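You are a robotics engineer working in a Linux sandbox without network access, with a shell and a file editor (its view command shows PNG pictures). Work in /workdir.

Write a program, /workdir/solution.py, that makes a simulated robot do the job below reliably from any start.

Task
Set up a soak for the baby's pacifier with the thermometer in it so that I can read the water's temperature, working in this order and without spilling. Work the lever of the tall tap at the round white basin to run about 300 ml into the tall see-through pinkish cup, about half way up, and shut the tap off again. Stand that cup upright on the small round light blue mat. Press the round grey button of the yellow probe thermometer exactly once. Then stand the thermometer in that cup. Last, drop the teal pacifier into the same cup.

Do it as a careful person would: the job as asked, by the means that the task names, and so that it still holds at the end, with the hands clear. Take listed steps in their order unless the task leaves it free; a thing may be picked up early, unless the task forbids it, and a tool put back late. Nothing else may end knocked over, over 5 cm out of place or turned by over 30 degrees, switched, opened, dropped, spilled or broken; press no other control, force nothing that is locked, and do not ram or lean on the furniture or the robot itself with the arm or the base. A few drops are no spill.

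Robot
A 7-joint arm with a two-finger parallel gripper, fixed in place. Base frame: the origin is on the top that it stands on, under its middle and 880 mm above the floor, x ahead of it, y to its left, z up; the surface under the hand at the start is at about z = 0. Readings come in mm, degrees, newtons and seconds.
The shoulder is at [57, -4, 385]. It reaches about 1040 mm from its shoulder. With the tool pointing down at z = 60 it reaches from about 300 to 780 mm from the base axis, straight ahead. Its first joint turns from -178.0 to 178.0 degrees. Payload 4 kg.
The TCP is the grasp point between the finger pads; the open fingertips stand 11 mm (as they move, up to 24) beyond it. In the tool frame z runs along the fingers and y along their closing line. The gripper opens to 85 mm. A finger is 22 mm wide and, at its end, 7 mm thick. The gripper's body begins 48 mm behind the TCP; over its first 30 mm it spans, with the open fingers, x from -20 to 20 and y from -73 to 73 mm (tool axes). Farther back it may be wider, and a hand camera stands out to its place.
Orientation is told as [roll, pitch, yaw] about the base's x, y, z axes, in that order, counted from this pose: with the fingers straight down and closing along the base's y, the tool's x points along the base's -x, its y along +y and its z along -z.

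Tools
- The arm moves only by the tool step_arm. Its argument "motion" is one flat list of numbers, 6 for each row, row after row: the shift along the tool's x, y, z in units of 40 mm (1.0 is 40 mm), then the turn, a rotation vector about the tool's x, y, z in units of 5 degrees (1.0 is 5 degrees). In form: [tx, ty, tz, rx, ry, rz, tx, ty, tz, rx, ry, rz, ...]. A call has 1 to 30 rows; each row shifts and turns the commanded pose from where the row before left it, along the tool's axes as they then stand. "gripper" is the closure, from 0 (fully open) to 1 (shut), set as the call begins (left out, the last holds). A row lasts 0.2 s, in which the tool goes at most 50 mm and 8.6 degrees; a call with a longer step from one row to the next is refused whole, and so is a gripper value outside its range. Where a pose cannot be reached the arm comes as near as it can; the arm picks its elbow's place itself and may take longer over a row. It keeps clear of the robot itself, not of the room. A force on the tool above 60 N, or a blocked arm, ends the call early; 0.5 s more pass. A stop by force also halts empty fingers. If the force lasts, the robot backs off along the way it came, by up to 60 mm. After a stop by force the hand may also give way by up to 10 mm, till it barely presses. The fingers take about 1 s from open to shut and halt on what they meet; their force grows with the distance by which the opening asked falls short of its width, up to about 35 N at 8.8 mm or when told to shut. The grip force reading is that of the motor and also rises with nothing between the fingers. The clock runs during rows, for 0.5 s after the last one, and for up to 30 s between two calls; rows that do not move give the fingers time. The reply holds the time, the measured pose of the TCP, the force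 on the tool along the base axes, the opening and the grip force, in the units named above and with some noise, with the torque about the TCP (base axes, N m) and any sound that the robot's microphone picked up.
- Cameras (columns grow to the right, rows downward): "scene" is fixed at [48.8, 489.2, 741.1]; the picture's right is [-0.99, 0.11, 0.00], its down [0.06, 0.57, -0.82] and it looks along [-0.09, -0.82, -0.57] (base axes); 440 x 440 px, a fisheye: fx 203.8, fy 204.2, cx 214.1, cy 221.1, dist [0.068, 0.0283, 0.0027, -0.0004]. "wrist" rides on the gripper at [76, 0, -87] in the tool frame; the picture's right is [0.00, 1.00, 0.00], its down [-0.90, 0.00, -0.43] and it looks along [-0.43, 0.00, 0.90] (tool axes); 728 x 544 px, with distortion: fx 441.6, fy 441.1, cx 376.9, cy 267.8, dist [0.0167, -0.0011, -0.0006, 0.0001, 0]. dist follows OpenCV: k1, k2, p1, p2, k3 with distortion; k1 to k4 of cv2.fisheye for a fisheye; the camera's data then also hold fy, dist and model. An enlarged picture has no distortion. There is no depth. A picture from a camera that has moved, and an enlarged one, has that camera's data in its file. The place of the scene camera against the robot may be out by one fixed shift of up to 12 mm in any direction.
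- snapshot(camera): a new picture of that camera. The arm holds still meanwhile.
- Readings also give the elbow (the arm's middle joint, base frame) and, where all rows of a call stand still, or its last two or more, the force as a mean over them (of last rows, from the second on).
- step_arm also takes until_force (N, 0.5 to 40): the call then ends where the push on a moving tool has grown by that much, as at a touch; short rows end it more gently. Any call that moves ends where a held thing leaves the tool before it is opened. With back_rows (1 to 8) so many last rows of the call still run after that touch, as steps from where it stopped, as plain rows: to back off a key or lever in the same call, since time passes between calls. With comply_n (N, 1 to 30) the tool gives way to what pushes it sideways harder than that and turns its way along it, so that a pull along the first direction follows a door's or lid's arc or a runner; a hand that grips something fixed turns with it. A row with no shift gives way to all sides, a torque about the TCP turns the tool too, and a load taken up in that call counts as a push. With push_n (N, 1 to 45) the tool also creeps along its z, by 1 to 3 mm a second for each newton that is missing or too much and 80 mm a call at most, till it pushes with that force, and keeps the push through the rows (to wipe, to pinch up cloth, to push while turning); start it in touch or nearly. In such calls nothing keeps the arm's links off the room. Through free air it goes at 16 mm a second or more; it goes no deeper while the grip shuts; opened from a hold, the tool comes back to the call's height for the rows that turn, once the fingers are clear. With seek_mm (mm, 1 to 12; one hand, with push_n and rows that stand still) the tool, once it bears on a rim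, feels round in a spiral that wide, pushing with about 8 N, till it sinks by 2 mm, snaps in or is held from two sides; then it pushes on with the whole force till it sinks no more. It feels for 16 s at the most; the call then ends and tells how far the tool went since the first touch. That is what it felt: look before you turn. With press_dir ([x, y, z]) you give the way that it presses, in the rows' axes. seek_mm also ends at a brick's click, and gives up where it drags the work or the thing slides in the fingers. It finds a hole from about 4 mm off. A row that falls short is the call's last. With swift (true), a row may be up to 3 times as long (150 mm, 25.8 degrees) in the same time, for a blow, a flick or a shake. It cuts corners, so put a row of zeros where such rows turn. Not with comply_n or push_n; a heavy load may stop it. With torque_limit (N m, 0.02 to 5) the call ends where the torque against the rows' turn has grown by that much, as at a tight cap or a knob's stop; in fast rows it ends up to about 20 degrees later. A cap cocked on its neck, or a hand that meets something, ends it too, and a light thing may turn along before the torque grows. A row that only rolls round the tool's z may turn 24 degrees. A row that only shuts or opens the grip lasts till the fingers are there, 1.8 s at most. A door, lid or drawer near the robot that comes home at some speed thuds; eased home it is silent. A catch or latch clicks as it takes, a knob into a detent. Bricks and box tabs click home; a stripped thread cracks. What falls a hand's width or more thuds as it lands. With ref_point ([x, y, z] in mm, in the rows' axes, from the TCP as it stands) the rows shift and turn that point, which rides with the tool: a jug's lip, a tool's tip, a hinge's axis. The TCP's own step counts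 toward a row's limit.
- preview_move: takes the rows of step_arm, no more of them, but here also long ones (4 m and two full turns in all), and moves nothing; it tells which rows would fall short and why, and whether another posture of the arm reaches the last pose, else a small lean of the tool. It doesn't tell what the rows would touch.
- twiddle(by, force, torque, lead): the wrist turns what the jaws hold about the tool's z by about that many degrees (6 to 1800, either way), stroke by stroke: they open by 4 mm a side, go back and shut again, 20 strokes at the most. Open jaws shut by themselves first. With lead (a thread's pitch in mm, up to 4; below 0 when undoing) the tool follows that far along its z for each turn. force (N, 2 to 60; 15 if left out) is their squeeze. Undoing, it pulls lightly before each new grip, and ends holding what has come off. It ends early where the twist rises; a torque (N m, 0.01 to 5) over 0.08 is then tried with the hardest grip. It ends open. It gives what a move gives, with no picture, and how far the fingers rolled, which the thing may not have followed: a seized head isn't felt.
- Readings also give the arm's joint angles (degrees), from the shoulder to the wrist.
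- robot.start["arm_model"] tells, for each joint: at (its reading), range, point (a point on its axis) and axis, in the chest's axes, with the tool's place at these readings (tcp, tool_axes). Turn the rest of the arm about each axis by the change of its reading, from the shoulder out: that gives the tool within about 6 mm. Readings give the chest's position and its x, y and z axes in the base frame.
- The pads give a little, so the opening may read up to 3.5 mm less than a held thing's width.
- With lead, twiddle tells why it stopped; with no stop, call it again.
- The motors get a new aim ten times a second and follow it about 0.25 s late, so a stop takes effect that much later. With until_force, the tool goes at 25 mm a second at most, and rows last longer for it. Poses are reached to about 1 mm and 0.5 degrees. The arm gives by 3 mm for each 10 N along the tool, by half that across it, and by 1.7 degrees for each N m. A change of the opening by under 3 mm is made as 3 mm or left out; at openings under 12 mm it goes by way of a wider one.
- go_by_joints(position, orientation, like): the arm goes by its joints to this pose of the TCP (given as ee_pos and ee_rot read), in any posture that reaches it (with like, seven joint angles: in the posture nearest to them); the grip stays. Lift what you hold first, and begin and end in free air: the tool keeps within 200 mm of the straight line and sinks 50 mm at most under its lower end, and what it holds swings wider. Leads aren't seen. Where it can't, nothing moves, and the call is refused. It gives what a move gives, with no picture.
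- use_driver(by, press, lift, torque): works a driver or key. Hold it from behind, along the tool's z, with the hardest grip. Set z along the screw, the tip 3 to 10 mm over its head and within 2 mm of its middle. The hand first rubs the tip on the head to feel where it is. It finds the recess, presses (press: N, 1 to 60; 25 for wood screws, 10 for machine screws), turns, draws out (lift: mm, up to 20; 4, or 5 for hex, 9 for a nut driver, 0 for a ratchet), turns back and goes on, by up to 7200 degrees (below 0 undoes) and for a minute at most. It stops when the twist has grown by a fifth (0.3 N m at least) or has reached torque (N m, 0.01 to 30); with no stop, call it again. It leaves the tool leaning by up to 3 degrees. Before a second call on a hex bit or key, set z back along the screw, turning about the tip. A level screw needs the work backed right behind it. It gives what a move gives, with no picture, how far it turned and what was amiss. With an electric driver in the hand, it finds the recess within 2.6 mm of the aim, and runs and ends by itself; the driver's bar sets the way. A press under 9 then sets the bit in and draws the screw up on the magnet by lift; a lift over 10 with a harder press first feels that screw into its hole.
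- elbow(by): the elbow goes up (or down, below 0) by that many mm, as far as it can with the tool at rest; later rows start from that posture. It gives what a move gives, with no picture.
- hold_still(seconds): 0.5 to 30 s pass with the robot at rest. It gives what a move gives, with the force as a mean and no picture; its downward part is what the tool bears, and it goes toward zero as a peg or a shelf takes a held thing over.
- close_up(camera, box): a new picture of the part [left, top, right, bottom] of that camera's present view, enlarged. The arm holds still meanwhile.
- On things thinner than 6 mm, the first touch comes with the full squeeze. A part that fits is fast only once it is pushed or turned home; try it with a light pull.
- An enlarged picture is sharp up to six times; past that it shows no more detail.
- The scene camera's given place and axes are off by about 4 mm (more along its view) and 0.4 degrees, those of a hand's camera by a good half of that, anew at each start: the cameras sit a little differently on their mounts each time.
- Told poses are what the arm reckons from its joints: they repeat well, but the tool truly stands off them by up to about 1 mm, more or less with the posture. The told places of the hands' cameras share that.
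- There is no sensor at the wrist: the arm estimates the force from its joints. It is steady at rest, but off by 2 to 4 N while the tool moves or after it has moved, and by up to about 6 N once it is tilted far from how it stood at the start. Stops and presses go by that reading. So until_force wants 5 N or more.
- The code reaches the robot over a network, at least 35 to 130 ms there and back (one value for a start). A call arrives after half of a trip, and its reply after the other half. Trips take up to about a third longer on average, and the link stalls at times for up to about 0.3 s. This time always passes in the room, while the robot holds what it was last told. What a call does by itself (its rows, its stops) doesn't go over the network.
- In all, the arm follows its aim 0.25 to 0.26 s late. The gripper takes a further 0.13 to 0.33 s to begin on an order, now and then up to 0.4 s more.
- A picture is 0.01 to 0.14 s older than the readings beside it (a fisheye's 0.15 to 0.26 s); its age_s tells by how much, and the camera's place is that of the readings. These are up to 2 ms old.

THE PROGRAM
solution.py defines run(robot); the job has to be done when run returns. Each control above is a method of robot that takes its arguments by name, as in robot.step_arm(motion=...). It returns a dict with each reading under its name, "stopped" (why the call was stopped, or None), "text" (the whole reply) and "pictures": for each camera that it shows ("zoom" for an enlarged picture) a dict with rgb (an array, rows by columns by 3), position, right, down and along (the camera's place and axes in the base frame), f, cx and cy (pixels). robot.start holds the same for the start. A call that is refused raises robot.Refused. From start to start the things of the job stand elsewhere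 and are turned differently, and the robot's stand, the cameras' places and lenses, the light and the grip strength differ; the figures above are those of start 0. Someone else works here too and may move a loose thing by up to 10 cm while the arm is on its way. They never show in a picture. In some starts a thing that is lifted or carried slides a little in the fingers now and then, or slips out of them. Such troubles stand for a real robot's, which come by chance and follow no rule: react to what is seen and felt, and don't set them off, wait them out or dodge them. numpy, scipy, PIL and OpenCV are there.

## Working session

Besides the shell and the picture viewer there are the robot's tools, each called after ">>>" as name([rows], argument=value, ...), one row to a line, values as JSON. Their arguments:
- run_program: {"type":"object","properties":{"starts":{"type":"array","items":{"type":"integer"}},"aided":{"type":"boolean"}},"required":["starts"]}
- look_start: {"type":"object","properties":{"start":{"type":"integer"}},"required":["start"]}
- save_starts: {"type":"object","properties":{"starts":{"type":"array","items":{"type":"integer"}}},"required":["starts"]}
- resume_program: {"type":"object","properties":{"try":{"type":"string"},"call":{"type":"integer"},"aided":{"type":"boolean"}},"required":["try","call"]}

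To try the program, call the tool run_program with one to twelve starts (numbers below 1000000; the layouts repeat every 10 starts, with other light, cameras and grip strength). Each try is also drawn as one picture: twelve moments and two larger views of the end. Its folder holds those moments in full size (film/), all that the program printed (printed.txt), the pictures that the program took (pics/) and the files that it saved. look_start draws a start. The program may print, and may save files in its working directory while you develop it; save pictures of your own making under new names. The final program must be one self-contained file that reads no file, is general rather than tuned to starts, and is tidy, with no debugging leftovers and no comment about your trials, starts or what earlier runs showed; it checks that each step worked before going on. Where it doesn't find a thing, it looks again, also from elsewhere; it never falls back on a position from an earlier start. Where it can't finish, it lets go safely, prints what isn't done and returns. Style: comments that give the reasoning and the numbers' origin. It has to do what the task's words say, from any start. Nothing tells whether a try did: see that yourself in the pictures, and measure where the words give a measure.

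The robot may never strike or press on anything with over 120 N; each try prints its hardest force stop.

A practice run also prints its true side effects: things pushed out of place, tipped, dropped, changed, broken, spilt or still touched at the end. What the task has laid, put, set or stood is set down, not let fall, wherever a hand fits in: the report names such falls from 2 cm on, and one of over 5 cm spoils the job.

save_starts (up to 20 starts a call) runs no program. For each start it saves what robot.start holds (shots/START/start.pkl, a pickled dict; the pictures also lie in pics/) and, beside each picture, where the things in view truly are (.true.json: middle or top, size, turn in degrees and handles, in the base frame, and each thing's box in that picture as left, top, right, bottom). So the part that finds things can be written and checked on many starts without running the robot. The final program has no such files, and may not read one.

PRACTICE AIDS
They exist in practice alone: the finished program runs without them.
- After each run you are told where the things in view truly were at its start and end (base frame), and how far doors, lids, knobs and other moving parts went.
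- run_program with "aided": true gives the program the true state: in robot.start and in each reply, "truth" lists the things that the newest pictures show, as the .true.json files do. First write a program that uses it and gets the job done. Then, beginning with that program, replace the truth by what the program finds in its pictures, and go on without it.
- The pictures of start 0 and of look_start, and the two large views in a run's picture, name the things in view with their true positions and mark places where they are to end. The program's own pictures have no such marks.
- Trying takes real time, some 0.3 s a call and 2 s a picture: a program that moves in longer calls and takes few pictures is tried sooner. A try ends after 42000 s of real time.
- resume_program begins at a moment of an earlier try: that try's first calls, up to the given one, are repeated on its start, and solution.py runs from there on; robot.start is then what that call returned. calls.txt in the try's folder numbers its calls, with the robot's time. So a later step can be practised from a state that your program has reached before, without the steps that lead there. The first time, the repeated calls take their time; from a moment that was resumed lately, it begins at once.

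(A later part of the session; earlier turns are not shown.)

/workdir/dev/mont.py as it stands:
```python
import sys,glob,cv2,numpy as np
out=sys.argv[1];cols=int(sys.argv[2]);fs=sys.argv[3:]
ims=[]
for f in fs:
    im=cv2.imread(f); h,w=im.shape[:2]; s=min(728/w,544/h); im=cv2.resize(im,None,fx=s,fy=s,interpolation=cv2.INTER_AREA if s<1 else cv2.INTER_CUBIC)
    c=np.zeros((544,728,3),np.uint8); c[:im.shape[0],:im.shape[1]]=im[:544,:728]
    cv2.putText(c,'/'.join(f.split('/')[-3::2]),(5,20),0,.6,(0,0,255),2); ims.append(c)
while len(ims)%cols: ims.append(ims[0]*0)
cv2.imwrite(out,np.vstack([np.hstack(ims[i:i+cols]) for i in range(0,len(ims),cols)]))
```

```bash
cd /workdir && cat src/e_grips.py; cat dev/dbg.py dev/off.py dev/lg.sh dev/show.sh
```

```text
# ---------------------------------------------------------------- how things are held
# A way is a list of tool poses joined by straight moves. Each planner offers many ways, and a cost
# for each; the arm picks the cheapest that is in reach and clear.

CUP_POINTS = lathe([(0, 0), (CUP_FOOT_R, 0), (CUP_RIM_R, CUP_HEIGHT)])
THERMOMETER_POINTS = np.vstack([polyline([(BODY_ENDS[0], y, 9), (BODY_ENDS[1], y, 9)], 7) for y in (-14, 0, 14)]
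                               + [polyline([np.zeros(3), TIP], 7)])
PACIFIER_POINTS = lathe([(32, -20), (20, -12), (BULB_R, BULB_R)])  # from the bulb; the ring is at any side
CUP_TILT = 48.0        # the spout is up to 950 away: pointing outward keeps the elbow bent by 45
CARRY_HEIGHT = 160.0   # of the cup's foot: over the basin's rim even if the cup slides in the fingers
BASIN_DOOR = np.array([-100.0, 30.0, CARRY_HEIGHT])  # from here the cup goes in under the spout


def lifted(pose, height):
    return pose[0] + height * UP, pose[1]


def backed(pose, distance):
    return pose[0] - distance * pose[1][:, 2], pose[1]


def fingertips_at(point, axes, opening):
    return point - finger_reach(opening) * axes[:, 2], axes


def pinch(point, axes, width, lowest):
    """Pose with the pads on either side of a point and their lowest corner at the height `lowest`."""
    tips_z = lowest + 11 * abs(axes[2, 0]) + (width / 2 + 7) * abs(axes[2, 1])  # a fingertip is 22 by 7
    return fingertips_at(point + axes[:, 2] * (tips_z - point[2]) / axes[2, 2], axes, width)


def cup_grip(foot, azimuth):
    """The cup is wider than the hand opens, so its left wall is pinched at the rim, along its slope.

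    The inner pad spans a chord 6 mm inside the rim, and its middle is 4 mm ahead of the TCP.
    """
    slope = np.degrees(np.arctan((CUP_RIM_R - CUP_FOOT_R) / CUP_HEIGHT))
    return (foot + (CUP_RIM_R - 6) * heading(azimuth + 90) - 4 * heading(azimuth) + (CUP_HEIGHT - 8) * UP,
            tool_axes(azimuth, CUP_TILT, -slope))


def about_radial(place, sides=(0, 12, -12, 25, -25, 45, -45, 70, -70, 100, -100)):
    """Azimuths round the one from the robot to a place, each with its cost."""
    return [(azimuth_of(place) + side, abs(side) / 8) for side in sides]


def ways_to_cup(cup):
    grips = [(cup_grip(cup.place, azimuth), cost) for azimuth, cost in about_radial(cup.place)]
    return [[lifted(grip, 75), grip] for grip, _ in grips], [cost for _, cost in grips]


def ways_to_button(thermometer):
    """Shut fingertips on the button; where the hand has to tilt, their lower edge."""
    button = thermometer.place + turn(UP, thermometer.angle) @ BUTTON
    options = list(itertools.product((0, 45, -45, 90, -90, 180), (0, 10, -10, 20, -20, 30)))
    ways = []
    for side, tilt in options:
        axes = tool_axes(thermometer.angle + 180 + side, tilt)
        touch = fingertips_at(button + 9 * np.sign(tilt) * axes[:, 0], axes, 0)
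        ways.append([lifted(touch, 45), touch])
    return ways, [abs(side) / 15 + abs(tilt) for side, tilt in options]


def ways_to_thermometer(thermometer):
    """Fingers across the body near its end, and the camera beyond that end, where it will be on top.

    The more the hand points toward the tip now, the more it can point down at the cup later.
    """
    grip = thermometer.place + GRIP_AT * heading(thermometer.angle)
    tilts = (15, 22, 8, 0, -8, -15, -22)
    grips = [pinch(grip, tool_axes(thermometer.angle + 180, -tilt), 2 * BODY_HALF_WIDTH, 3) for tilt in tilts]
    return [[lifted(g, 50), g] for g in grips], [(tilt - 15) ** 2 / 20 for tilt in tilts]


def ways_into_cup(foot, held):
    """The tip goes down the cup's middle; then the body leans on the far rim, display upward.

    `held` is the thermometer's (middle, axes) in the tool frame. It meets the rim at a lean of 14.
    """
    ways, costs = [], []
    for (azimuth, cost), lean in itertools.product(about_radial(foot), (13, 6)):
        hanging = np.column_stack([-UP, heading(azimuth - 90), -heading(azimuth)])
        way = []
        for height, angle in ((CUP_HEIGHT + 35, 6), (30, 6), (CUP_FLOOR + 5, lean)):
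            axes = turn(heading(azimuth + 90), angle) @ hanging @ held[1].T
            way.append((foot + height * UP - axes @ (held[0] + held[1] @ TIP), axes))
        ways.append(way + [backed(lifted(way[-1], 45), 55)])
        costs.append(cost + 2 * (13 - lean))
    return ways, costs


def ways_to_pacifier(pacifier, lowest):
    """The teat can be taken from any side, and aslant. Between basin and bottles few of these fit."""
    outward = azimuth_of(pacifier.place)
    ways, costs = [], []
    for side, tilt, lean in itertools.product(range(-180, 180, 10), range(-20, 46, 5), (0, 10, -10, 20, -20)):
        grip = pinch(pacifier.place, tool_axes(outward + side, tilt, lean), 12, lowest)
        ways.append([backed(grip, 42), grip])
        costs.append(abs(side) / 24 + abs(tilt) / 4 + lean ** 2 / 50)
    return ways, costs


def ways_to_drop(foot, away, held):
    """The pacifier goes just inside the rim, 10 mm off the middle and `away` from the thermometer.

    `held` is its (bulb, axes) in the tool frame, x along the shield. With x toward the thermometer,
    the ring points to where the cup is free.
    """
    bulb = foot + 10 * heading(away) + (CUP_HEIGHT + 12) * UP
    ways, costs = [], []
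    for side, tilt in itertools.product(range(0, 360, 20), (0, 15, -15, 30, -30)):
        axes = turn(UP, away + side) @ held[1].T @ turn([0, 1, 0], tilt)
        drop = (bulb - axes @ held[0], axes)
        ways.append([lifted(drop, 100), drop])
        costs.append(10 * heading(side)[1] ** 2 + abs(tilt) / 3)
    return ways, costs


def lever_poses(grip, pivot, basin, angles):
    """Poses of a hand that holds the lever, as that opens by these angles."""
    turns = [turn(-basin.axes[:, 0], angle) for angle in angles]
    return [(pivot + rot @ (grip[0] - pivot), rot @ grip[1]) for rot in turns]


def ways_to_lever(lever, basin):
    """The pin is taken from the side, 68 mm up and in the middle of the pads, which close along its path.

    From 25 degrees to the front, the camera sees the pin clear of the riser.
    """
    pin = lever.place + basin.axes @ turn([1, 0, 0], -lever.angle) @ LEVER_PIN * 68 / LEVER_PIN[2]
    options = list(itertools.product((-25, -15, -35, -5), (62, 54, 70)))
    grips = [backed((pin, tool_axes(basin.azimuth + side, tilt)), 12) for side, tilt in options]
    return ([[backed(g, 90), g] for g in grips],
            [1.5 * abs(side + 25) + abs(tilt - 62) / 2 for side, tilt in options])


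# ================= DEBUG (dev only) =================
import time as _time, traceback as _tb
_LOG = open("log.txt", "w")
_T0 = _time.time()
_STATE = {"t": 0.0, "truth": {}, "n": 0}
np.set_printoptions(precision=1, suppress=True, linewidth=200)
def _log(*a):
    print(f"[{_STATE['n']:3d} {_STATE['t']:6.1f}]", *a, file=_LOG, flush=True)

class _Proxy:
    def __init__(self, robot):
        self._r = robot; self.start = robot.start; self.Refused = robot.Refused
    def __getattr__(self, name):
        fn = getattr(self._r, name)
        def call(**kw):
            try:
                r = fn(**kw)
            except self._r.Refused as e:
                _log("  REFUSED", name, str(e)[:200]); raise
            _STATE["n"] += 1
            if "time_s" in r: _STATE["t"] = r["time_s"]
            if name != "snapshot":
                extra = [l for l in r["text"].splitlines() if l.startswith("heard")]
                opts = {k: v for k, v in kw.items() if k not in ("motion", "position", "orientation", "like")}
                _log("  ", name[:4], len(kw.get("motion", [])) // 6 or "", opts or "", "p", np.array(r["ee_pos"]), "w", r["width"], "F", np.array(r["ft_force"]),
                     ("q " + str(np.round(r["joint angles"]).astype(int))) if name == "go_by_joints" else "", r["stopped"] or "", *extra)
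            else:
                _log("   snap")
                if r.get("truth"): _STATE["truth"] = r["truth"]
            return r
        return call

def _fmt(v):
    if isinstance(v, Sighting): return f"S({np.array(v.place)}, {v.score:.2f}, {v.angle:.1f})"
    if isinstance(v, Basin): return f"Basin({v.origin[:2]}, {v.azimuth:.1f})"
    if isinstance(v, np.ndarray): return str(v) if v.size <= 9 and v.ndim == 1 else f"arr{v.shape}" + (str(np.median(v, axis=0)) if v.ndim == 2 and len(v) > 3 else "")
    if isinstance(v, (tuple, list)): return "(" + ", ".join(_fmt(x) for x in v[:4]) + (", ..." if len(v) > 4 else "") + ")"
    if isinstance(v, (float, np.floating)): return f"{v:.2f}"
    if isinstance(v, (str, int, bool, np.integer, np.bool_)) or v is None: return str(v)
    return type(v).__name__

def _wrap(fn, name, enter=False, skip=0):
    def inner(*a, **k):
        if enter: _log(">", name, _fmt(a[skip:]))
        t = _time.process_time()
        try:
            r = fn(*a, **k)
        except Failed as e:
            _log("<", name, "FAILED", e); raise
        if r is not None or not enter: _log("<", name, _fmt(r), f"cpu {_time.process_time()-t:.1f}" if _time.process_time()-t > 2 else "")
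        return r
    return inner

for _n in ("find_drain", "find_held_cup", "find_mat_under", "find_basin", "fit_basin", "find_lever", "camera_shift", "water_level", "display_is_lit", "fit_held_thermometer", "coloured_points"):
    globals()[_n] = _wrap(globals()[_n], _n)
for _n in list(THINGS):
    THINGS[_n] = THINGS[_n]._replace(find=_wrap(THINGS[_n].find, "find_" + _n))
for _n, _f in list(vars(Job).items()):
    if callable(_f) and _n not in ("__init__", "note", "spot", "held_foot", "has_hold", "check_hold", "back_out", "coloured_in_cup", "look_closely"):
        setattr(Job, _n, _wrap(_f, _n, True, 1))
_reach = Arm.reach
def _reach2(self, ways, costs, purpose, gap=3.0, **check):
    t = _time.process_time()
    try:
        n = _reach(self, ways, costs, purpose, gap, **check)
    except Failed as e:
        _log("< reach FAILED", e); raise
    _log("< reach", purpose, "way", n, "of", len(ways), "cost", round(float(costs[n]), 1), "gap", np.round(self.gaps(self.joints[None], **check)), f"cpu {_time.process_time()-t:.1f}")
    return n
Arm.reach = _reach2
_run = run
def run(robot):
    try:
        _run(_Proxy(robot))
    except Exception:
        _log(_tb.format_exc()); raise
    finally:
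        _log("real", round(_time.time() - _T0))
import glob,os,pickle,json,time,sys
for _f in sorted(glob.glob('/workdir/src/[a-x]_*.py')): exec(compile(open(_f).read(),_f,'exec'))
np.set_printoptions(precision=1,suppress=True,linewidth=160)
class FakeArm:
    camera_shift=np.zeros(3)
    def __init__(s,d,w=85.):
        C=np.column_stack([d['right'],d['down'],d['along']])
        CAMR=np.array([[0,1,0],[-.9021,0,-.4316],[-.4316,0,.9021]]).T
        s.axes=C@CAMR.T; s.position=np.array(d['position'])-s.axes@CAMERA_AT; s.opening=w
def mk(d,w=85.):
    v=View(d,FakeArm(d,w)); v.rgb=d['rgb']; return v
def loadv(f,w=85.):
    d=json.load(open(f[:-4]+'.json')); d['rgb']=cv2.imread(f)[...,::-1].copy(); return mk(d,w)
def start(i): return pickle.load(open(f'/workdir/shots/{i}/start.pkl','rb'))
def tile(ims,cols,out='/tmp/m.png',s=1.):
    ims=[cv2.resize(i,None,fx=s,fy=s,interpolation=cv2.INTER_AREA) for i in ims]
    while len(ims)%cols: ims.append(ims[0]*0)
    cv2.imwrite(out,np.vstack([np.hstack(ims[i:i+cols]) for i in range(0,len(ims),cols)]))
def g8(x,lo,hi): return cv2.cvtColor(np.uint8(np.clip(np.nan_to_num((x-lo)/(hi-lo)),0,1)*255),cv2.COLOR_GRAY2BGR)
def dots(im,uv,col=(0,0,255),r=1):
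    for p in np.reshape(uv,(-1,2)):
        if np.all(np.abs(p)<5000): cv2.circle(im,(int(round(p[0]*16)),int(round(p[1]*16))),int(r*16),col,-1,cv2.LINE_AA,4)
LAY={0:(0,0),1:(0,100),2:(-45,0),3:(45,50),4:(0,0),5:(45,0),6:(0,100),7:(45,0),8:(0,100),9:(0,0)}
def true_basin(i):
    a,s=LAY[i%10]; p=turn(UP,a)@[900-s,-230,0]; return Basin(p[0],p[1],a)
class FR:
    Refused=RuntimeError
    def __init__(s,i): s.start=start(i)
class A0: camera_shift=np.zeros(3)
CAL=[True]
def data(run):
    i,pics=pickle.load(open(glob.glob(f'/workdir/runs/{run}/data.pkl')[0],'rb')); out={}
    for tag,d,p,ax,w,truth in pics:
        d['rgb']=cv2.imdecode(d['rgb'],1); a=A0(); a.position,a.axes,a.opening=p,ax,w
        
        v=View(d,a); v.arm=a; v.rgb=d['rgb']; v.truth={t['name']:t for t in truth or []}; out.setdefault(tag,[]).append(v)
    if CAL[0]:
        vs=out['survey']+out['basin']+out['scanB'][:1]; sh=camera_shift(vs,vs[-1].arm)[0]
        for v in sum(out.values(),[]): v.eye=v.eye+v.arm.axes@sh
    return i,out
def bgr(v): return v.rgb[...,::-1].copy()
RUNS=['014_start%d'%k for k in (10,1,2,3,14,5,6,17,8,9)]
TT=pickle.load(open('/workdir/dev/T.pkl','rb'))
def crop(v,im,P,half,out=240):
    u,w=v.project(np.array(P,float)); h=half*441/np.linalg.norm(v.eye-P)
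    M=np.array([[out/2/h,0,out/2-u*out/2/h],[0,out/2/h,out/2-w*out/2/h]]); return cv2.warpAffine(im,M,(out,out),flags=cv2.INTER_CUBIC)
sys.path.insert(0,'/workdir/dev'); from pic import pics
import re
def runview(run,call):
    d=glob.glob(f'/workdir/runs/*{run}')[0]; w=85.; sh=np.zeros(3)
    for l in open(d+'/log.txt'):
        if not l.startswith('[') or int(l[1:4])>call: continue
        m=re.search(r' w ([\d.]+) F',l)
        if m: w=float(m.group(1))
        m=re.search(r'camera_shift \(\[(.*?)\]',l)
        if m: sh=np.array(m.group(1).split(),float)
    f=pics(run)[call]; j=json.load(open(f[:-4]+'.json')); j['rgb']=cv2.imread(f)[...,::-1].copy()
    a=FakeArm(j,w); a.camera_shift=sh; v=View(j,a); v.arm=a
    v.rgb=cv2.undistort(j['rgb'],v.lens,np.array(j['dist'])); return v
def runlog(run): return open(glob.glob(f'/workdir/runs/*{run}/log.txt')[0]).read().splitlines()
def runroom(run):
    L=runlog(run); end=[int(l[1:4]) for l in L if '> fill_cup' in l][0]
    m=[re.search(r'Basin\(\[(.*?)\], (.*?)\)',l) for l in L if 'fit_basin' in l][-1]
    b=Basin(*map(float,m.group(1).split()),float(m.group(2)))
    cs=[c for c in pics(run) if c<=end][-15:]
    room=Room(); room.set_basin(b); V=[runview(run,c) for c in cs]
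    for k in range(3):
        vs=V[5*k:5*k+5]; room.add_edges(edge_points([vs[i] for i in (0,1,3,2,4)]))
    room.floor=0; return room,V
def topmap(room,extra=(),s=1.3):
    im=np.full((int(800*s),int(1000*s),3),255,np.uint8)
    def px(P): L=room.basin.from_base(P); return np.c_[(L[:,0]+800)*s,(400-L[:,1])*s]
    for p,u in zip(room.edges,px(room.edges)):
        c=cv2.applyColorMap(np.uint8([[min(p[2],250)]]),cv2.COLORMAP_JET)[0,0]; cv2.circle(im,(int(u[0]),int(u[1])),3,[int(x) for x in c],-1)
    dots(im,px(room.basin.to_base(BASIN_R*ROUND)),(0,0,0),1)
    for P in extra: dots(im,px(np.array(P)),(255,0,255),1.5)
    return im
#!/bin/bash
# usage: lg.sh run from to
awk -v a=$2 -v b=$3 '{n=substr($0,2,3)+0; if(n>=a && n<=b) print}' /workdir/runs/*$1/log.txt | sed -e 's/stopped in row \([0-9]*\): the force on the tool changed.*lies on[^h]*.*/TOUCH r\1/' -e "s/{'gripper': \(...\)[0-9]*}/g\1/" -e 's/  */ /g' | cut -c1-170
#!/bin/bash
r=$1; shift
python /workdir/dev/mont.py /tmp/m.png ${COLS:-2} $(python /workdir/dev/pic.py $r "$@")
```

```bash
cd /workdir && sed -n 1,330p src/f_job.py
```

```text
# ---------------------------------------------------------------- the job

# For each loose thing: its finder, the score that counts as found (other things in this room score
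# less), its shape, the distance and slant of a close look, and the openings that show it is held.
Thing = namedtuple("Thing", "find enough points distance slant widths")
THINGS = {
    "cup": Thing(find_cup, 0.52, CUP_POINTS, 360, 25, (3, 15)),
    "mat": Thing(find_mat, 0.42, lathe([(0, 0), (MAT_R, 0)]), 330, 15, None),
    "thermometer": Thing(find_thermometer, 0.53, THERMOMETER_POINTS, 280, 5, (23, 33)),
    "pacifier": Thing(find_pacifier, 0.5, PACIFIER_POINTS, 300, 10, (5, 22)),
}
# Middles of pictures (basin's frame) that together cover the counter between the basin and the robot.
COUNTER_PARTS = [(-270, -120, 0), (-200, 200, 0), (-500, 110, 0)]
MORE_PARTS = [(-170, -220, 0), (-600, 220, 0), (-380, -200, 0), (-60, 120, 0), (-620, -20, 0), (-330, 60, 0)]

WANTED_ML, CLOSE_ENOUGH_ML = 300.0, 22.0
TAP_ANGLE, USUAL_FLOW = 12.0, 18.0  # a gentle stream, and about how many ml a second that gives
TAP_RAMP = 1.3                      # seconds' worth of water that runs while opening and shutting
ATTEMPTS = 6                        # at each step of the job


class Job:
    def __init__(self, robot):
        self.robot, self.room = robot, Room()
        self.arm = Arm(robot, self.room)
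        self.seen = {}         # name: the newest Sighting
        self.view = None       # the picture of the newest Sighting
        self.holding = None    # the name of what is in the hand, and the way by which it was taken
        self.way_out = []      # poses that lead back into free air
        self.lever = None      # the shut lever, as last seen
        self.tap_open = False  # until a picture has shown the lever shut again
        self.pressed = False
        self.misses = 0        # grips in a row that closed on nothing

    # ------------------------------------------------------------ looking

    def survey(self):
        """Find the basin from high up, then learn what stands on the counter."""
        arm, room = self.arm, self.room
        views = [View(self.robot.start["pictures"]["wrist"], arm)]
        ahead = azimuth_of(arm.position - arm.model.points[1])
        for side in (0, -50, 50, -100, 100):
            try:  # upper arm upright and hand straight down: the highest view there is
                arm.swing(np.array([ahead + side, -3, 0, 85, 0, 83, np.copysign(160, arm.joints[6])]))
            except self.robot.Refused:
                continue
            views.append(arm.look())
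            drain = find_drain(views[-1])
            if drain.score < 0.65:
                continue
            views.append(arm.look_at(drain.place + 200 * UP, 560, 38))
            arm.camera_shift = camera_shift(views, arm)[0]
            view = arm.look()
            drain = find_drain(view)
            basin, score = find_basin(view, drain.place)
            if drain.score > 0.65 and score > 0.5:
                break
        else:
            raise Failed("the basin and its tap were not found")
        room.set_basin(basin)
        beside = arm.look_at(basin.to_base([0, -160, 240]), 450, 50, basin.azimuth - 50)
        room.set_basin(fit_basin([view, beside], [*basin.origin[:2], basin.azimuth], [5, 5, 1.5])[0])
        for part in COUNTER_PARTS:
            self.scan(room.basin.to_base(part), 540, THINGS)
        room.floor = 0.0

    def scan(self, target, distance, wanted=()):
        """Five pictures, from which the room learns what stands there. Of each wanted thing the best sight is kept."""
        views = self.arm.look_from_above(target, distance, (None, 0, 90, 180, 270), 45)
        self.room.add_edges(edge_points([views[i] for i in (0, 1, 3, 2, 4)]))
        for name, view in itertools.product(wanted, views[:3]):
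            sighting = THINGS[name].find(view)
            if sighting.score > (self.seen[name].score if name in self.seen else THINGS[name].enough):
                self.seen[name] = sighting
        for name, sighting in self.seen.items():
            self.note(name, sighting)

    def note(self, name, sighting):
        if name == "cup":
            on_mat = "mat" in self.seen and level_distance(sighting.place, self.seen["mat"].place) < 30
            ground = BASIN_FLOOR if self.room.basin.holds(sighting.place) else MAT_HEIGHT * on_mat
            sighting = sighting._replace(place=at_height(sighting.place, ground))
        self.seen[name] = sighting
        self.room.set_thing(name, sighting.place + THINGS[name].points @ turn(UP, sighting.angle).T)
        return sighting

    def spot(self, name, view, near=None):
        """The thing as this picture shows it, or None."""
        sighting = THINGS[name].find(view, near)
        expected = near is not None and level_distance(sighting.place, near) < 20  # then less proof will do
        if sighting.score < THINGS[name].enough * (0.8 if expected else 1.0):
            return None
        self.view = view
        return self.note(name, sighting)

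    def look_closely(self, name):
        """Look where the thing last was; if it does not show, from either side and farther off."""
        thing, last = THINGS[name], self.seen[name].place
        middle = last + thing.points[:, 2].mean() * UP
        # In the basin the tap is in the way from above, and the water's level shows best aslant.
        slant = 45 if self.room.basin.holds(last) else thing.slant
        for side, farther in ((0, 0), (50, 90), (-50, 90)):
            try:
                view = self.arm.look_at(middle, thing.distance + farther, slant, azimuth_of(last) + side)
            except NoWay:
                continue
            if self.spot(name, view, last):
                return self.seen[name]
        return None

    def locate(self, name):
        """Where the thing is now. Someone may have moved it, so the whole counter is searched if need be."""
        if name in self.seen and self.look_closely(name):
            return self.seen[name]
        for side, part in itertools.product((0, -40), COUNTER_PARTS + MORE_PARTS):
            middle = self.room.basin.to_base(part)
            try:
                view = self.arm.look_at(middle, 480, 5, azimuth_of(middle) + side)
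            except NoWay:
                continue
            if self.spot(name, view) and self.look_closely(name):
                return self.seen[name]
        raise Failed(f"the {name} was not found")

    def coloured_in_cup(self, colour, heights):
        """Points that have a colour in two pictures from 120 mm apart, or None if their bulk is not in the cup."""
        foot = self.seen["cup"].place
        views = self.arm.look_from_above(foot + 100 * UP, 300, azimuth_of(foot) + np.array([90, -90]), 60)
        points = coloured_points(views, colour, foot, heights)
        if len(points) < 50:  # the teat alone fills about 100
            return None
        middle = np.median(points, axis=0) - foot
        return points if level_distance(middle, np.zeros(3)) < cup_radius(middle[2]) - 5 else None

    def thermometer_in_cup(self):
        """Points of the yellow body where it stands in the cup, or None if it does not."""
        body = self.coloured_in_cup(lambda view: view.yellow > 0.35, (80, 185))
        if body is not None:
            self.seen.pop("thermometer", None)
            self.room.set("thermometer", body)
        return body

    def pacifier_in_cup(self):
        return self.coloured_in_cup(pacifier_colours, (0, CUP_HEIGHT)) is not None

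    # ------------------------------------------------------------ taking and letting go

    def come_over(self, name, ways_to, opening):
        """Bring the open hand just before a thing. Returns that pose and the next, fitted to a look from there."""
        arm = self.arm
        for _ in range(4):
            first = self.locate(name)
            if self.room.crowded(first.place):  # from farther off, tall things hide their own far sides
                self.scan(first.place, 380)
            ways, costs = ways_to(first)
            chosen = arm.reach(ways, costs, f"the {name}", opening=opening, ignore=(name, "counter"))
            self.way_out = [arm.entry]
            second = self.spot(name, arm.look(), first.place)
            if second:
                way = ways_to(second)[0][chosen]
                if np.linalg.norm(way[0][0] - ways[chosen][0][0]) < 8:  # else its clearance is in doubt
                    arm.move(*way[0])
                    self.way_out = [way[0], arm.entry]
                    return way
            self.back_out()
        raise Failed(f"the {name} was never where it had just been seen")

    def back_out(self, speed=150.0):
        while self.way_out:
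            pose = self.way_out.pop(0)
            if np.linalg.norm(pose[0] - self.arm.position) > 5:
                self.arm.move(*pose, speed=speed)

    def has_hold(self, name):
        low, high = THINGS[name].widths
        return low < self.arm.opening < high

    def take(self, name, ways_to, opening):
        """Close the hand on a thing. Returns the thing's place and axes in the tool frame."""
        arm = self.arm
        way = self.come_over(name, ways_to, opening)
        if arm.feel(*way[-1], force=8) and np.linalg.norm(arm.position - way[-1][0]) > 4:
            raise Failed(f"the fingers met something on their way to the {name}")
        arm.grip(0)
        if not self.has_hold(name):
            width, self.misses = arm.opening, self.misses + 1
            arm.grip(opening)
            raise Failed(f"the fingers closed to {width:.0f} mm, so not on the {name}")
        self.holding, self.misses = (name, way, opening), 0
        thing = self.seen[name]
        held = arm.axes.T @ (thing.place - arm.position), arm.axes.T @ turn(UP, thing.angle)
        points = held[0] + THINGS[name].points @ held[1].T
        points = points[np.unique(np.round(points / 16), axis=0, return_index=True)[1]]
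        arm.load = np.c_[points, np.full(len(points), 5.0)]
        self.room.forget(name)
        return held

    def check_hold(self):
        if not self.has_hold(self.holding[0]):
            raise Failed(f"the {self.holding[0]} has slipped out of the fingers")

    def release(self, way_out):
        self.arm.grip(self.holding[2])
        self.holding, self.arm.load, self.way_out = None, NO_LOAD, way_out
        self.back_out()

    def set_down(self, pose):
        """Lower what is held till it bears. If that is early, a second touch has to confirm it."""
        arm = self.arm
        for _ in range(4):
            height = arm.position[2]
            touched = arm.feel(*lifted(pose, -10), speed=15, force=6)
            self.check_hold()
            if touched and (arm.position[2] < pose[0][2] + 3 or height - arm.position[2] < 2):
                return
            if not touched:
                break
        raise Failed(f"the {self.holding[0]} did not come to stand where it should")

    def put_back(self):
        """Lay what is held where it was taken from."""
        arm, (name, way, _) = self.arm, self.holding
        self.back_out()
        if name == "cup":
            return self.carry_cup(self.seen["cup"].place)
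        arm.reach([way], [0], f"put the {name} back", gap=-20, load=NO_LOAD)
        arm.feel(*way[-1])
        self.release([way[0], arm.entry])

    def recover(self):
        """After a failure: put back what is still held, get into free air, and see that the tap is shut."""
        arm = self.arm
        if self.holding:
            name = self.holding[0]
            try:
                arm.grip(0)
                self.check_hold()
                self.put_back()
            except Failed:
                if self.holding and self.has_hold(name):  # no way back, so straight down till it bears
                    arm.feel(at_height(arm.position, 20))
                    self.release([lifted((arm.position, arm.axes), 60)])
            self.holding, arm.load = None, NO_LOAD
            self.note(name, self.seen[name])
        self.back_out()
        self.make_sure_tap_is_shut()

    # ------------------------------------------------------------ the cup

    def held_foot(self):
        """Where the held cup's foot is, if it hangs as it was meant to."""
        grip, axes = cup_grip(np.zeros(3), 0)
        return self.arm.position - self.arm.axes @ axes.T @ grip

    def carry_cup(self, goal, watch_mat=False):
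        """Carry the held cup, upright, to stand at `goal`; or as near to that as the basin's rim allows."""
        arm, basin, start = self.arm, self.room.basin, self.held_foot()
        stand, near = basin.beside(goal, 2), basin.beside(goal, 16)
        far = level_distance(start, goal) > 60
        ways, costs = [], []
        for (azimuth, cost), extra in itertools.product(about_radial(goal), (0, 50, 100) if far else (0,)):
            ends = [basin.to_base(BASIN_DOOR) if basin.holds(end) else at_height(end, CARRY_HEIGHT + extra)
                    for end in (start, near)]
            # Seen from behind and from the right, the mat is hidden neither by cup nor by fingers.
            lookout = [ends[1] - 70 * heading(azimuth) - 110 * heading(azimuth + 90)] * watch_mat
            leave = (arm.position + ends[0] - start, arm.axes)
            way = [leave] + [cup_grip(foot, azimuth) for foot in lookout + ends[1:]] if far else []
            ways.append(way + [cup_grip(near + 25 * UP, azimuth)])
            costs.append(cost + extra / 10)
        *way, (low, axes) = arm.choose(ways, costs, "carry the cup")
        for leg, pose in enumerate(way):
            arm.move(*pose, speed=130)
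            self.check_hold()
            if watch_mat and leg == 1:
                mat = self.spot("mat", arm.look(), goal)
                if mat and level_distance(mat.place, goal) > 4:
                    return self.carry_cup(mat.place)
        self.way_out = way[-1:]
        # The pinch draws the cup up to 8 mm along its wall, and it may have slid since.
        cup = find_held_cup(arm.look(), self.held_foot())
        low = low - at_height(cup.place - self.held_foot(), 0) * (cup.score > 0.2)
        if arm.feel(low, axes, force=8):
            raise Failed("the cup met something on its way down")
        inward = stand - near
        if inward.any() and arm.feel(low + inward, speed=10):  # the rim is nearer than it looked
            inward = at_height(arm.position - low, 0) - 4 * heading(azimuth_of(inward))
            arm.move(low + inward)
        self.set_down((low + inward - 25 * UP, axes))
        self.note("cup", Sighting(near + inward, 1.0))
        self.release([lifted((arm.position, axes), 75)])

    def move_cup(self, goal, watch_mat=False):
        arm = self.arm
        self.take("cup", ways_to_cup, 38)
        if "thermometer" not in self.seen:  # it stands in the cup and goes along
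            self.room.forget("thermometer")
        foot, up = self.seen["cup"].place, lifted((arm.position, arm.axes), 25)
        self.way_out = [up, (up[0] + self.room.basin.beside(foot, 16) - foot, up[1])]
        self.back_out(speed=60)
        self.check_hold()
        self.carry_cup(goal, watch_mat)

    def cup_under_spout(self):
        """See that the cup stands where the stream falls, well clear of its wall."""
        goal = at_height(self.room.basin.to_base(SPOUT), BASIN_FLOOR)
        for _ in range(4):
            if "cup" in self.seen and not self.room.basin.holds(self.seen["cup"].place):
                self.move_cup(goal)
            elif level_distance(self.locate("cup").place, goal) < 10:
                return self.seen["cup"].place
            else:
                self.move_cup(goal)
        raise Failed("the cup does not stay under the spout")

    def mat_under_cup(self):
        """The mat if it shows under or beside the cup, else None. From above the cup hides it."""
        foot = self.locate("cup").place
        mat = find_mat_under(self.view, foot)
        for side in (30, -30):
            if mat.score < 0.55:
                mat = find_mat_under(self.arm.look_at(foot + 40 * UP, 380, 45, azimuth_of(foot) + side), foot)
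        return self.note("mat", mat) if mat.score >= 0.55 else None

    def off_mat(self):
        """How far the cup is from its best place on the mat."""
        cup, mat = self.seen["cup"].place, self.seen["mat"].place
        return min(level_distance(cup, mat), 2 + level_distance(cup, self.room.basin.beside(mat, 0)))

    def cup_on_mat(self):
```

```bash
cd /workdir && sed -n 330,540p src/f_job.py; ls runs runs/021* | head -60
```

```text
    def cup_on_mat(self):
        """See that the cup stands in the mat's middle, which leaves 10 mm free round its foot."""
        for _ in range(4):
            mat = None if self.room.basin.holds(self.seen["cup"].place) else self.mat_under_cup()
            if mat and self.off_mat() < 8:
                return
            self.move_cup((mat or self.locate("mat")).place, watch_mat=True)
        raise Failed("the cup does not stay on the mat")

    def cup_still_on_mat(self):
        """The cup's foot, by a fresh look."""
        foot = self.locate("cup").place
        if self.off_mat() > 14:  # the 8 allowed above, and a look's error
            raise Failed("the cup has left the mat")
        return foot

    # ------------------------------------------------------------ the tap

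    def see_lever(self, widest):
        """The lever as a picture from here shows it, or None if that is more open than `widest`."""
        lever = find_lever(self.arm.look(), self.room.basin)
        return lever if lever.score > 0.5 and lever.angle < widest else None

    def work_lever(self, seconds):
        """Take the lever, hold it open for some seconds (if any), and press it shut."""
        arm, basin = self.arm, self.room.basin
        ways, costs = ways_to_lever(self.lever or Sighting(basin.to_base(LEVER_PIVOT), 0.0), basin)
        chosen = arm.reach(ways, costs, "the lever", opening=42, ignore=("lever",))
        self.way_out = [arm.entry]
        if self.tap_open:
            arm.grip(70)  # wide enough to catch a lever that was left open
        else:  # its angle reads up to 3 degrees off, but by the same from the same pose
            self.lever = self.see_lever(4.5)
            if self.lever is None:
                raise Failed("the lever was not seen shut")
        before, grip = ways_to_lever(self.lever, basin)[0][chosen]
        arm.move(*before)
        self.way_out = [before, arm.entry]
        if arm.feel(*grip, force=10):
            raise Failed("the fingers met something on their way to the lever")
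        self.tap_open, angle = True, TAP_ANGLE if seconds else 0.0
        arm.grip(6)

        def poses(first, last, rows):
            return lever_poses(grip, self.lever.place, basin, np.linspace(first, last, rows + 1))

        try:
            if not 8 < arm.opening < 16:
                raise Failed(f"the fingers closed to {arm.opening:.0f} mm, so not on the lever")
            if seconds and not arm.follow(poses(0, angle, 3)[1:], start=grip):
                arm.take(self.robot.hold_still(seconds=max(seconds - TAP_RAMP, 0.5)))
        finally:
            # Aiming 2.5 degrees past upright takes up the give of the arm and the pads.
            shutting = poses(angle, -2.5, 4)
            arm.follow(shutting[1:], start=shutting[0])
            arm.grip(42)
        arm.move(*self.way_out.pop(0))
        # A lever that has been pressed home a second time need only look shut within that error.
        self.tap_open = self.see_lever(self.lever.angle + 1.5 if seconds else 4.5) is None
        self.back_out()

    def make_sure_tap_is_shut(self):
        for _ in range(2):
            if self.tap_open:
                self.work_lever(0)
        if self.tap_open:
            raise Failed("the tap may not be shut")

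    def water_in_cup(self):
        level, score = water_level(self.view, self.seen["cup"].place)
        return water_volume(level) if score > 0.4 else 0.0

    def fill_cup(self):
        """The hand cannot watch the cup from the lever, so the water is run in timed parts and measured."""
        self.cup_under_spout()
        volume, flow = self.water_in_cup(), None
        for _ in range(6):
            missing = WANTED_ML - volume
            if missing < CLOSE_ENOUGH_ML:
                print(f"The cup holds about {volume:.0f} ml.")
                return
            # Till the flow has been measured, go for half, so that twice the usual flow does no harm.
            seconds = np.clip(missing / flow if flow else missing / 2 / USUAL_FLOW, TAP_RAMP + 0.5, 25)
            self.work_lever(float(seconds))
            self.make_sure_tap_is_shut()
            self.cup_under_spout()
            before, volume = volume, self.water_in_cup()
            if volume < before + 10:
                raise Failed("no water was seen to have run into the cup")
            flow = (volume - before) / seconds
        raise Failed(f"the cup holds only about {volume:.0f} ml")

    # ------------------------------------------------------------ thermometer and pacifier

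    def press_button(self):
        """Press till it clicks or lights up, harder each time it does neither, and never again after that."""
        arm = self.arm
        for force in (10, 20, 35):
            if self.pressed:
                break
            above, touch = self.come_over("thermometer", ways_to_button, 52)[-2:]
            was_lit = display_is_lit(self.view, self.seen["thermometer"])
            arm.grip(0)
            arm.move(*lifted(touch, 8), speed=80)
            # Rows of 1 mm through the button's 2 mm of travel and the arm's give, then up in the same call.
            depth = int(4 + 0.3 * force)
            heights = list(range(7, -depth - 1, -1)) + [-depth + 6 * k for k in (1, 2, 3, 4)]
            arm.follow([lifted(touch, height) for height in heights], until_force=force, back_rows=4)
            self.pressed = any(line.startswith("heard") and "click" in line
                               for line in arm.reply["text"].splitlines())
            arm.move(*above)
            arm.grip(52)
            view = arm.look()
            thermometer = self.spot("thermometer", view) or self.seen["thermometer"]
            self.pressed |= bool(display_is_lit(view, thermometer) != was_lit)
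            self.back_out()
        if not self.pressed:
            raise Failed("the button neither clicked nor lit the display")

    def lower_thermometer(self):
        """Take the thermometer, lower it into the cup tip first, and let it lean on the rim."""
        arm = self.arm
        held = self.take("thermometer", ways_to_thermometer, 52)
        first, first_pose = arm.look(), (arm.position + arm.axes @ held[0], arm.axes @ held[1])
        self.back_out()
        self.check_hold()
        foot = self.cup_still_on_mat()

        def as_held_now(held):  # it may have slid in the fingers since
            self.check_hold()
            (middle, axes), score = fit_held_thermometer(
                first, first_pose, arm.look(), (arm.position + arm.axes @ held[0], arm.axes @ held[1]))
            if score < 0.5:
                raise Failed("the thermometer sits askew in the fingers")
            return arm.axes.T @ (middle - arm.position), arm.axes.T @ axes

        held = as_held_now(held)
        chosen = arm.reach(*ways_into_cup(foot, held), "the cup", opening=52, load=NO_LOAD)
        for leg in range(3):
            held = as_held_now(held)
            way = ways_into_cup(foot, held)[0][chosen]
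            self.way_out = way[:leg][::-1] + [arm.entry]
            touched = arm.feel(*way[leg], force=7)
            if touched and np.linalg.norm(arm.position - way[2][0]) > 12:
                raise Failed("the thermometer met something on its way into the cup")
        self.check_hold()
        self.room.set("thermometer", arm.position + (held[0] + THERMOMETER_POINTS @ held[1].T) @ arm.axes.T)
        self.release([way[3], lifted(way[3], 40)])

    def stand_thermometer(self, again):
        if again:
            self.cup_on_mat()
        if not (again and self.thermometer_in_cup() is not None):
            self.lower_thermometer()
            if self.thermometer_in_cup() is None:
                raise Failed("the thermometer is not seen standing in the cup")

    def lower_pacifier(self):
        """Take the pacifier by its teat and let it go just inside the rim, beside the thermometer."""
        arm = self.arm
        # The fingertips stay above the shield, unless a miss suggests that it lies on its side.
        lowest = 3.0 if self.misses % 2 else 13.0
        held = self.take("pacifier", lambda pacifier: ways_to_pacifier(pacifier, lowest), 32)
        self.way_out.insert(0, lifted((arm.position, arm.axes), 8))
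        self.back_out()
        self.check_hold()
        foot = self.cup_still_on_mat()
        body = self.thermometer_in_cup()
        if body is None:
            raise Failed("the thermometer is no longer seen in the cup")
        ways, costs = ways_to_drop(foot, azimuth_of(foot - body.mean(axis=0)), held)
        above, drop = ways[arm.reach(ways, costs, "the cup", opening=32, load=NO_LOAD)]
        self.way_out = [above, arm.entry]
        arm.feel(*drop, force=7)
        self.check_hold()
        self.release(self.way_out)

    def drop_pacifier(self, again):
        if again:
            self.cup_on_mat()
        if not (again and self.pacifier_in_cup()):
            self.lower_pacifier()
            if not self.pacifier_in_cup():
                raise Failed("the pacifier is not seen in the cup")


def run(robot):
    job = Job(robot)
    steps = [("look over the counter", lambda again: job.survey()),
             ("run 300 ml into the cup", lambda again: job.fill_cup()),
             ("stand the cup on the mat", lambda again: job.cup_on_mat()),
             ("press the thermometer's button", lambda again: job.press_button()),
             ("stand the thermometer in the cup", job.stand_thermometer),
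             ("drop the pacifier into the cup", job.drop_pacifier)]
    troubles = 0
    while steps and troubles <= ATTEMPTS:
        try:
            if troubles:
                job.recover()
            if troubles == ATTEMPTS:
                break
            steps[0][1](troubles > 0)
            steps, troubles = steps[1:], 0
        except (Failed, robot.Refused) as trouble:
            print(f"Trying to {steps[0][0]}: {trouble}.")
            troubles += 1
    print("Not done: " + "; ".join(what for what, _ in steps) + "." if steps else "All done.")
runs:
002_start3
003_start0
004_start0
005_start0
006_start0
007_start0
008_start0
009_start0
010_start0
011_start0
012_start0
013_start1
013_start13
014_start1
014_start10
014_start14
014_start17
014_start2
014_start3
014_start5
014_start6
014_start8
014_start9
015_start0
016_start0
017_start0
018_start101
018_start102
018_start103
018_start104
018_start105
019_start110
019_start112
019_start113
019_start114
019_start116
019_start117
019_start118
019_start119
020_start112
021_start120
021_start121
021_start122
021_start123
021_start124
021_start125
021_start126
021_start127
021_start128
021_start129

runs/021_start120:
calls.txt
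film
film.png
log.txt
pics
printed.txt
solution.py
```

```bash
cd /workdir && grep -n "press_button\|stand_thermometer\|FAILED\|find_thermometer" runs/021_start124/log.txt | head -40; echo; grep -n "press_button\|stand_thermometer\|FAILED\|find_thermometer" runs/021_start128/log.txt | head -50; cat dev/m10.py
```

```text
35:[ 17   27.9] < find_thermometer S([ 473.8 -221.3    7. ], 0.24, 175.2) 
36:[ 17   27.9] < find_thermometer S([ 474. -217.    7.], 0.22, 171.3) 
37:[ 17   27.9] < find_thermometer S([378.6 -57.7   7. ], 0.57, 274.0) 
59:[ 27   46.4] < find_thermometer S([380.7 -58.7   7. ], 0.86, 275.1) 
60:[ 27   46.4] < find_thermometer S([380.8 -58.9   7. ], 0.83, 275.0) 
61:[ 27   46.4] < find_thermometer S([380.5 -58.7   7. ], 0.88, 274.9) 
83:[ 37   67.7] < find_thermometer S([379.  -57.9   7. ], 0.72, 274.1) 
84:[ 37   67.7] < find_thermometer S([379.5 -58.    7. ], 0.62, 275.3) 
85:[ 37   67.7] < find_thermometer S([379.4 -58.3   7. ], 0.77, 274.7) 
256:[113  251.8] > press_button ()
262:[115  253.9] < find_thermometer S([377.8 -58.9   7. ], 0.96, 273.7) 
269:[119  261.9] < find_thermometer S([379.  -60.5   7. ], 0.92, 273.5) 
279:[126  273.6] < find_thermometer S([379.  -60.7   7. ], 0.92, 273.2) 
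282:[127  275.1] > stand_thermometer (False)
291:[130  281.1] < find_thermometer S([377.9 -59.2   7. ], 0.96, 273.7) 
294:[131  283.0] < reach FAILED the arm has no clear way to the thermometer
295:[131  283.0] < come_over FAILED the arm has no clear way to the thermometer
296:[131  283.0] < take FAILED the arm has no clear way to the thermometer
297:[131  283.0] < lower_thermometer FAILED the arm has no clear way to the thermometer
298:[131  283.0] < stand_thermometer FAILED the arm has no clear way to the thermometer
301:[131  283.0] > stand_thermometer (True)
329:[140  294.1] < find_thermometer S([377.7 -59.1   7. ], 0.96, 273.7) 
332:[141  296.2] < reach FAILED the arm has no clear way to the thermometer
333:[141  296.2] < come_over FAILED the arm has no clear way to the thermometer
334:[141  296.2] < take FAILED the arm has no clear way to the thermometer
335:[141  296.2] < lower_thermometer FAILED the arm has no clear way to the thermometer
336:[141  296.2] < stand_thermometer FAILED the arm has no clear way to the thermometer
339:[141  296.2] > stand_thermometer (True)
367:[150  307.6] < find_thermometer S([378.1 -58.9   7. ], 0.96, 273.8) 
370:[151  309.5] < reach FAILED the arm has no clear way to the thermometer
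371:[151  309.5] < come_over FAILED the arm has no clear way to the thermometer
372:[151  309.5] < take FAILED the arm has no clear way to the thermometer
373:[151  309.5] < lower_thermometer FAILED the arm has no clear way to the thermometer
374:[151  309.5] < stand_thermometer FAILED the arm has no clear way to the thermometer
377:[151  309.5] > stand_thermometer (True)
405:[160  320.9] < find_thermometer S([377.7 -59.7   7. ], 0.96, 273.7) 
408:[161  322.8] < reach FAILED the arm has no clear way to the thermometer
409:[161  322.8] < come_over FAILED the arm has no clear way to the thermometer
410:[161  322.8] < take FAILED the arm has no clear way to the thermometer
411:[161  322.8] < lower_thermometer FAILED the arm has no clear way to the thermometer

36:[ 18   26.1] < find_thermometer S([360.6 -67.8   7. ], 0.66, 333.4) 
37:[ 18   26.1] < find_thermometer S([358.5 -66.6   7. ], 0.35, 332.1) 
38:[ 18   26.1] < find_thermometer S([360.6 -67.8   7. ], 0.68, 333.8) 
60:[ 28   44.6] < find_thermometer S([361.8 -67.5   7. ], 0.85, 334.7) 
61:[ 28   44.6] < find_thermometer S([362.  -67.9   7. ], 0.84, 334.5) 
62:[ 28   44.6] < find_thermometer S([362.1 -67.2   7. ], 0.85, 334.6) 
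84:[ 38   65.2] < find_thermometer S([360.8 -66.7   7. ], 0.79, 334.5) 
85:[ 38   65.2] < find_thermometer S([360.  -66.8   7. ], 0.74, 334.4) 
86:[ 38   65.2] < find_thermometer S([360.5 -67.2   7. ], 0.86, 334.5) 
232:[102  221.0] < carry_cup FAILED the arm did not get to [ 714. -158.  287.] (stopped in row 9: the held thing left the tool; the commanded pose is now the measured one)
233:[102  221.0] < move_cup FAILED the arm did not get to [ 714. -158.  287.] (stopped in row 9: the held thing left the tool; the commanded pose is now the measured one)
234:[102  221.0] < cup_on_mat FAILED the arm did not get to [ 714. -158.  287.] (stopped in row 9: the held thing left the tool; the commanded pose is now the measured one)
294:[129  273.2] > press_button ()
300:[131  276.2] < find_thermometer S([360.6 -66.8   7. ], 0.94, 335.0) 
306:[134  280.4] < find_thermometer S([359.4 -66.    7. ], 0.86, 335.0) 
316:[141  292.5] < find_thermometer S([425.3   1.6   7. ], 0.61, 353.7) 
324:[144  296.5] < find_thermometer S([425.9  -1.5   7. ], 0.95, 351.8) 
330:[147  302.2] < find_thermometer S([427.1  -1.4   7. ], 0.92, 352.2) 
340:[154  314.5] < find_thermometer S([427.2  -1.5   7. ], 0.92, 352.2) 
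342:[154  314.5] > stand_thermometer (False)
351:[157  320.1] < find_thermometer S([425.8  -1.3   7. ], 0.95, 351.9) 
354:[158  322.6] < reach FAILED the arm has no clear way to the thermometer
355:[158  322.6] < come_over FAILED the arm has no clear way to the thermometer
356:[158  322.6] < take FAILED the arm has no clear way to the thermometer
357:[158  322.6] < lower_thermometer FAILED the arm has no clear way to the thermometer
358:[158  322.6] < stand_thermometer FAILED the arm has no clear way to the thermometer
361:[158  322.6] > stand_thermometer (True)
389:[167  335.3] < find_thermometer S([425.7  -1.    7. ], 0.94, 352.1) 
392:[168  337.5] < reach FAILED the arm has no clear way to the thermometer
393:[168  337.5] < come_over FAILED the arm has no clear way to the thermometer
394:[168  337.5] < take FAILED the arm has no clear way to the thermometer
395:[168  337.5] < lower_thermometer FAILED the arm has no clear way to the thermometer
396:[168  337.5] < stand_thermometer FAILED the arm has no clear way to the thermometer
399:[168  337.5] > stand_thermometer (True)
427:[177  350.4] < find_thermometer S([425.6  -1.2   7. ], 0.95, 351.8) 
430:[178  352.5] < reach FAILED the arm has no clear way to the thermometer
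431:[178  352.5] < come_over FAILED the arm has no clear way to the thermometer
432:[178  352.5] < take FAILED the arm has no clear way to the thermometer
433:[178  352.5] < lower_thermometer FAILED the arm has no clear way to the thermometer
434:[178  352.5] < stand_thermometer FAILED the arm has no clear way to the thermometer
437:[178  352.5] > stand_thermometer (True)
465:[187  365.7] < find_thermometer S([425.5  -1.1   7. ], 0.95, 351.8) 
468:[188  367.7] < reach FAILED the arm has no clear way to the thermometer
469:[188  367.7] < come_over FAILED the arm has no clear way to the thermometer
470:[188  367.7] < take FAILED the arm has no clear way to the thermometer
471:[188  367.7] < lower_thermometer FAILED the arm has no clear way to the thermometer
472:[188  367.7] < stand_thermometer FAILED the arm has no clear way to the thermometer
475:[188  367.7] > stand_thermometer (True)
503:[197  380.4] < find_thermometer S([425.8  -1.2   7. ], 0.95, 352.0) 
506:[198  383.3] < reach FAILED the arm has no clear way to the thermometer
exec(open('/workdir/dev/off.py').read())
run='019_start113'
room,V=runroom(run)
vs=[runview(run,c) for c in (181,183,185,187,189)]
room.add_edges(edge_points([vs[i] for i in (0,1,3,2,4)]))
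job=Job(FR(3)); arm=job.arm; arm.room=job.room=room; arm.joints=np.array([7,27,1,118,0,-4,-1.]); b=true_basin(3)
pa=job.note('pacifier',Sighting(np.array([767.5,72.1,26]),1,82))
ways,costs=ways_to_pacifier(pa,13); ck=dict(opening=32,ignore=('pacifier','counter'))
opts=list(itertools.product(range(-180, 180, 10), range(-20, 46, 5), (0, 10, -10, 20, -20)))
R=arm.rank(*arm.postures_for(ways,arm.shortlist(ways,costs,**ck)),ways,costs,**ck)
seen=set()
for k,q in R:
    if k in seen: continue
    seen.add(k); P,_=arm.trace(q[None],[ways[k]]); C,r=arm.model.spheres(P[0],arm.hand(opening=32)); L=b.from_base(C)
    tg=min((box_distance(L,((-322.5,-208,0),(-247.5,-133,110)))-r).min(),(box_distance(L,((-312,-208,0),(-258,-70,170)))-r).min())
    print(k,opts[k],'c%.1f g%.0f true%.0f'%(costs[k],arm.gaps(P[0],**ck).min(),tg),P[0,:,3].round())
    L2=room.basin.from_base(C); sh=box_distance(L2,SHELVES)-r; print('     shelf %.0f (sphere %d of %d, at %s) wall %.0f'%(sh.min(),sh.min(0).argmin(),len(r),L2.reshape(-1,3)[sh.argmin()].round(),(L2[...,1]-WALL_Y-r).min()),{n:round(float((t.query(C)[0]-r).min())) for n,t in room.clouds.items() if n in('clutter','tap','lever')})
    if len(seen)>17: break
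```

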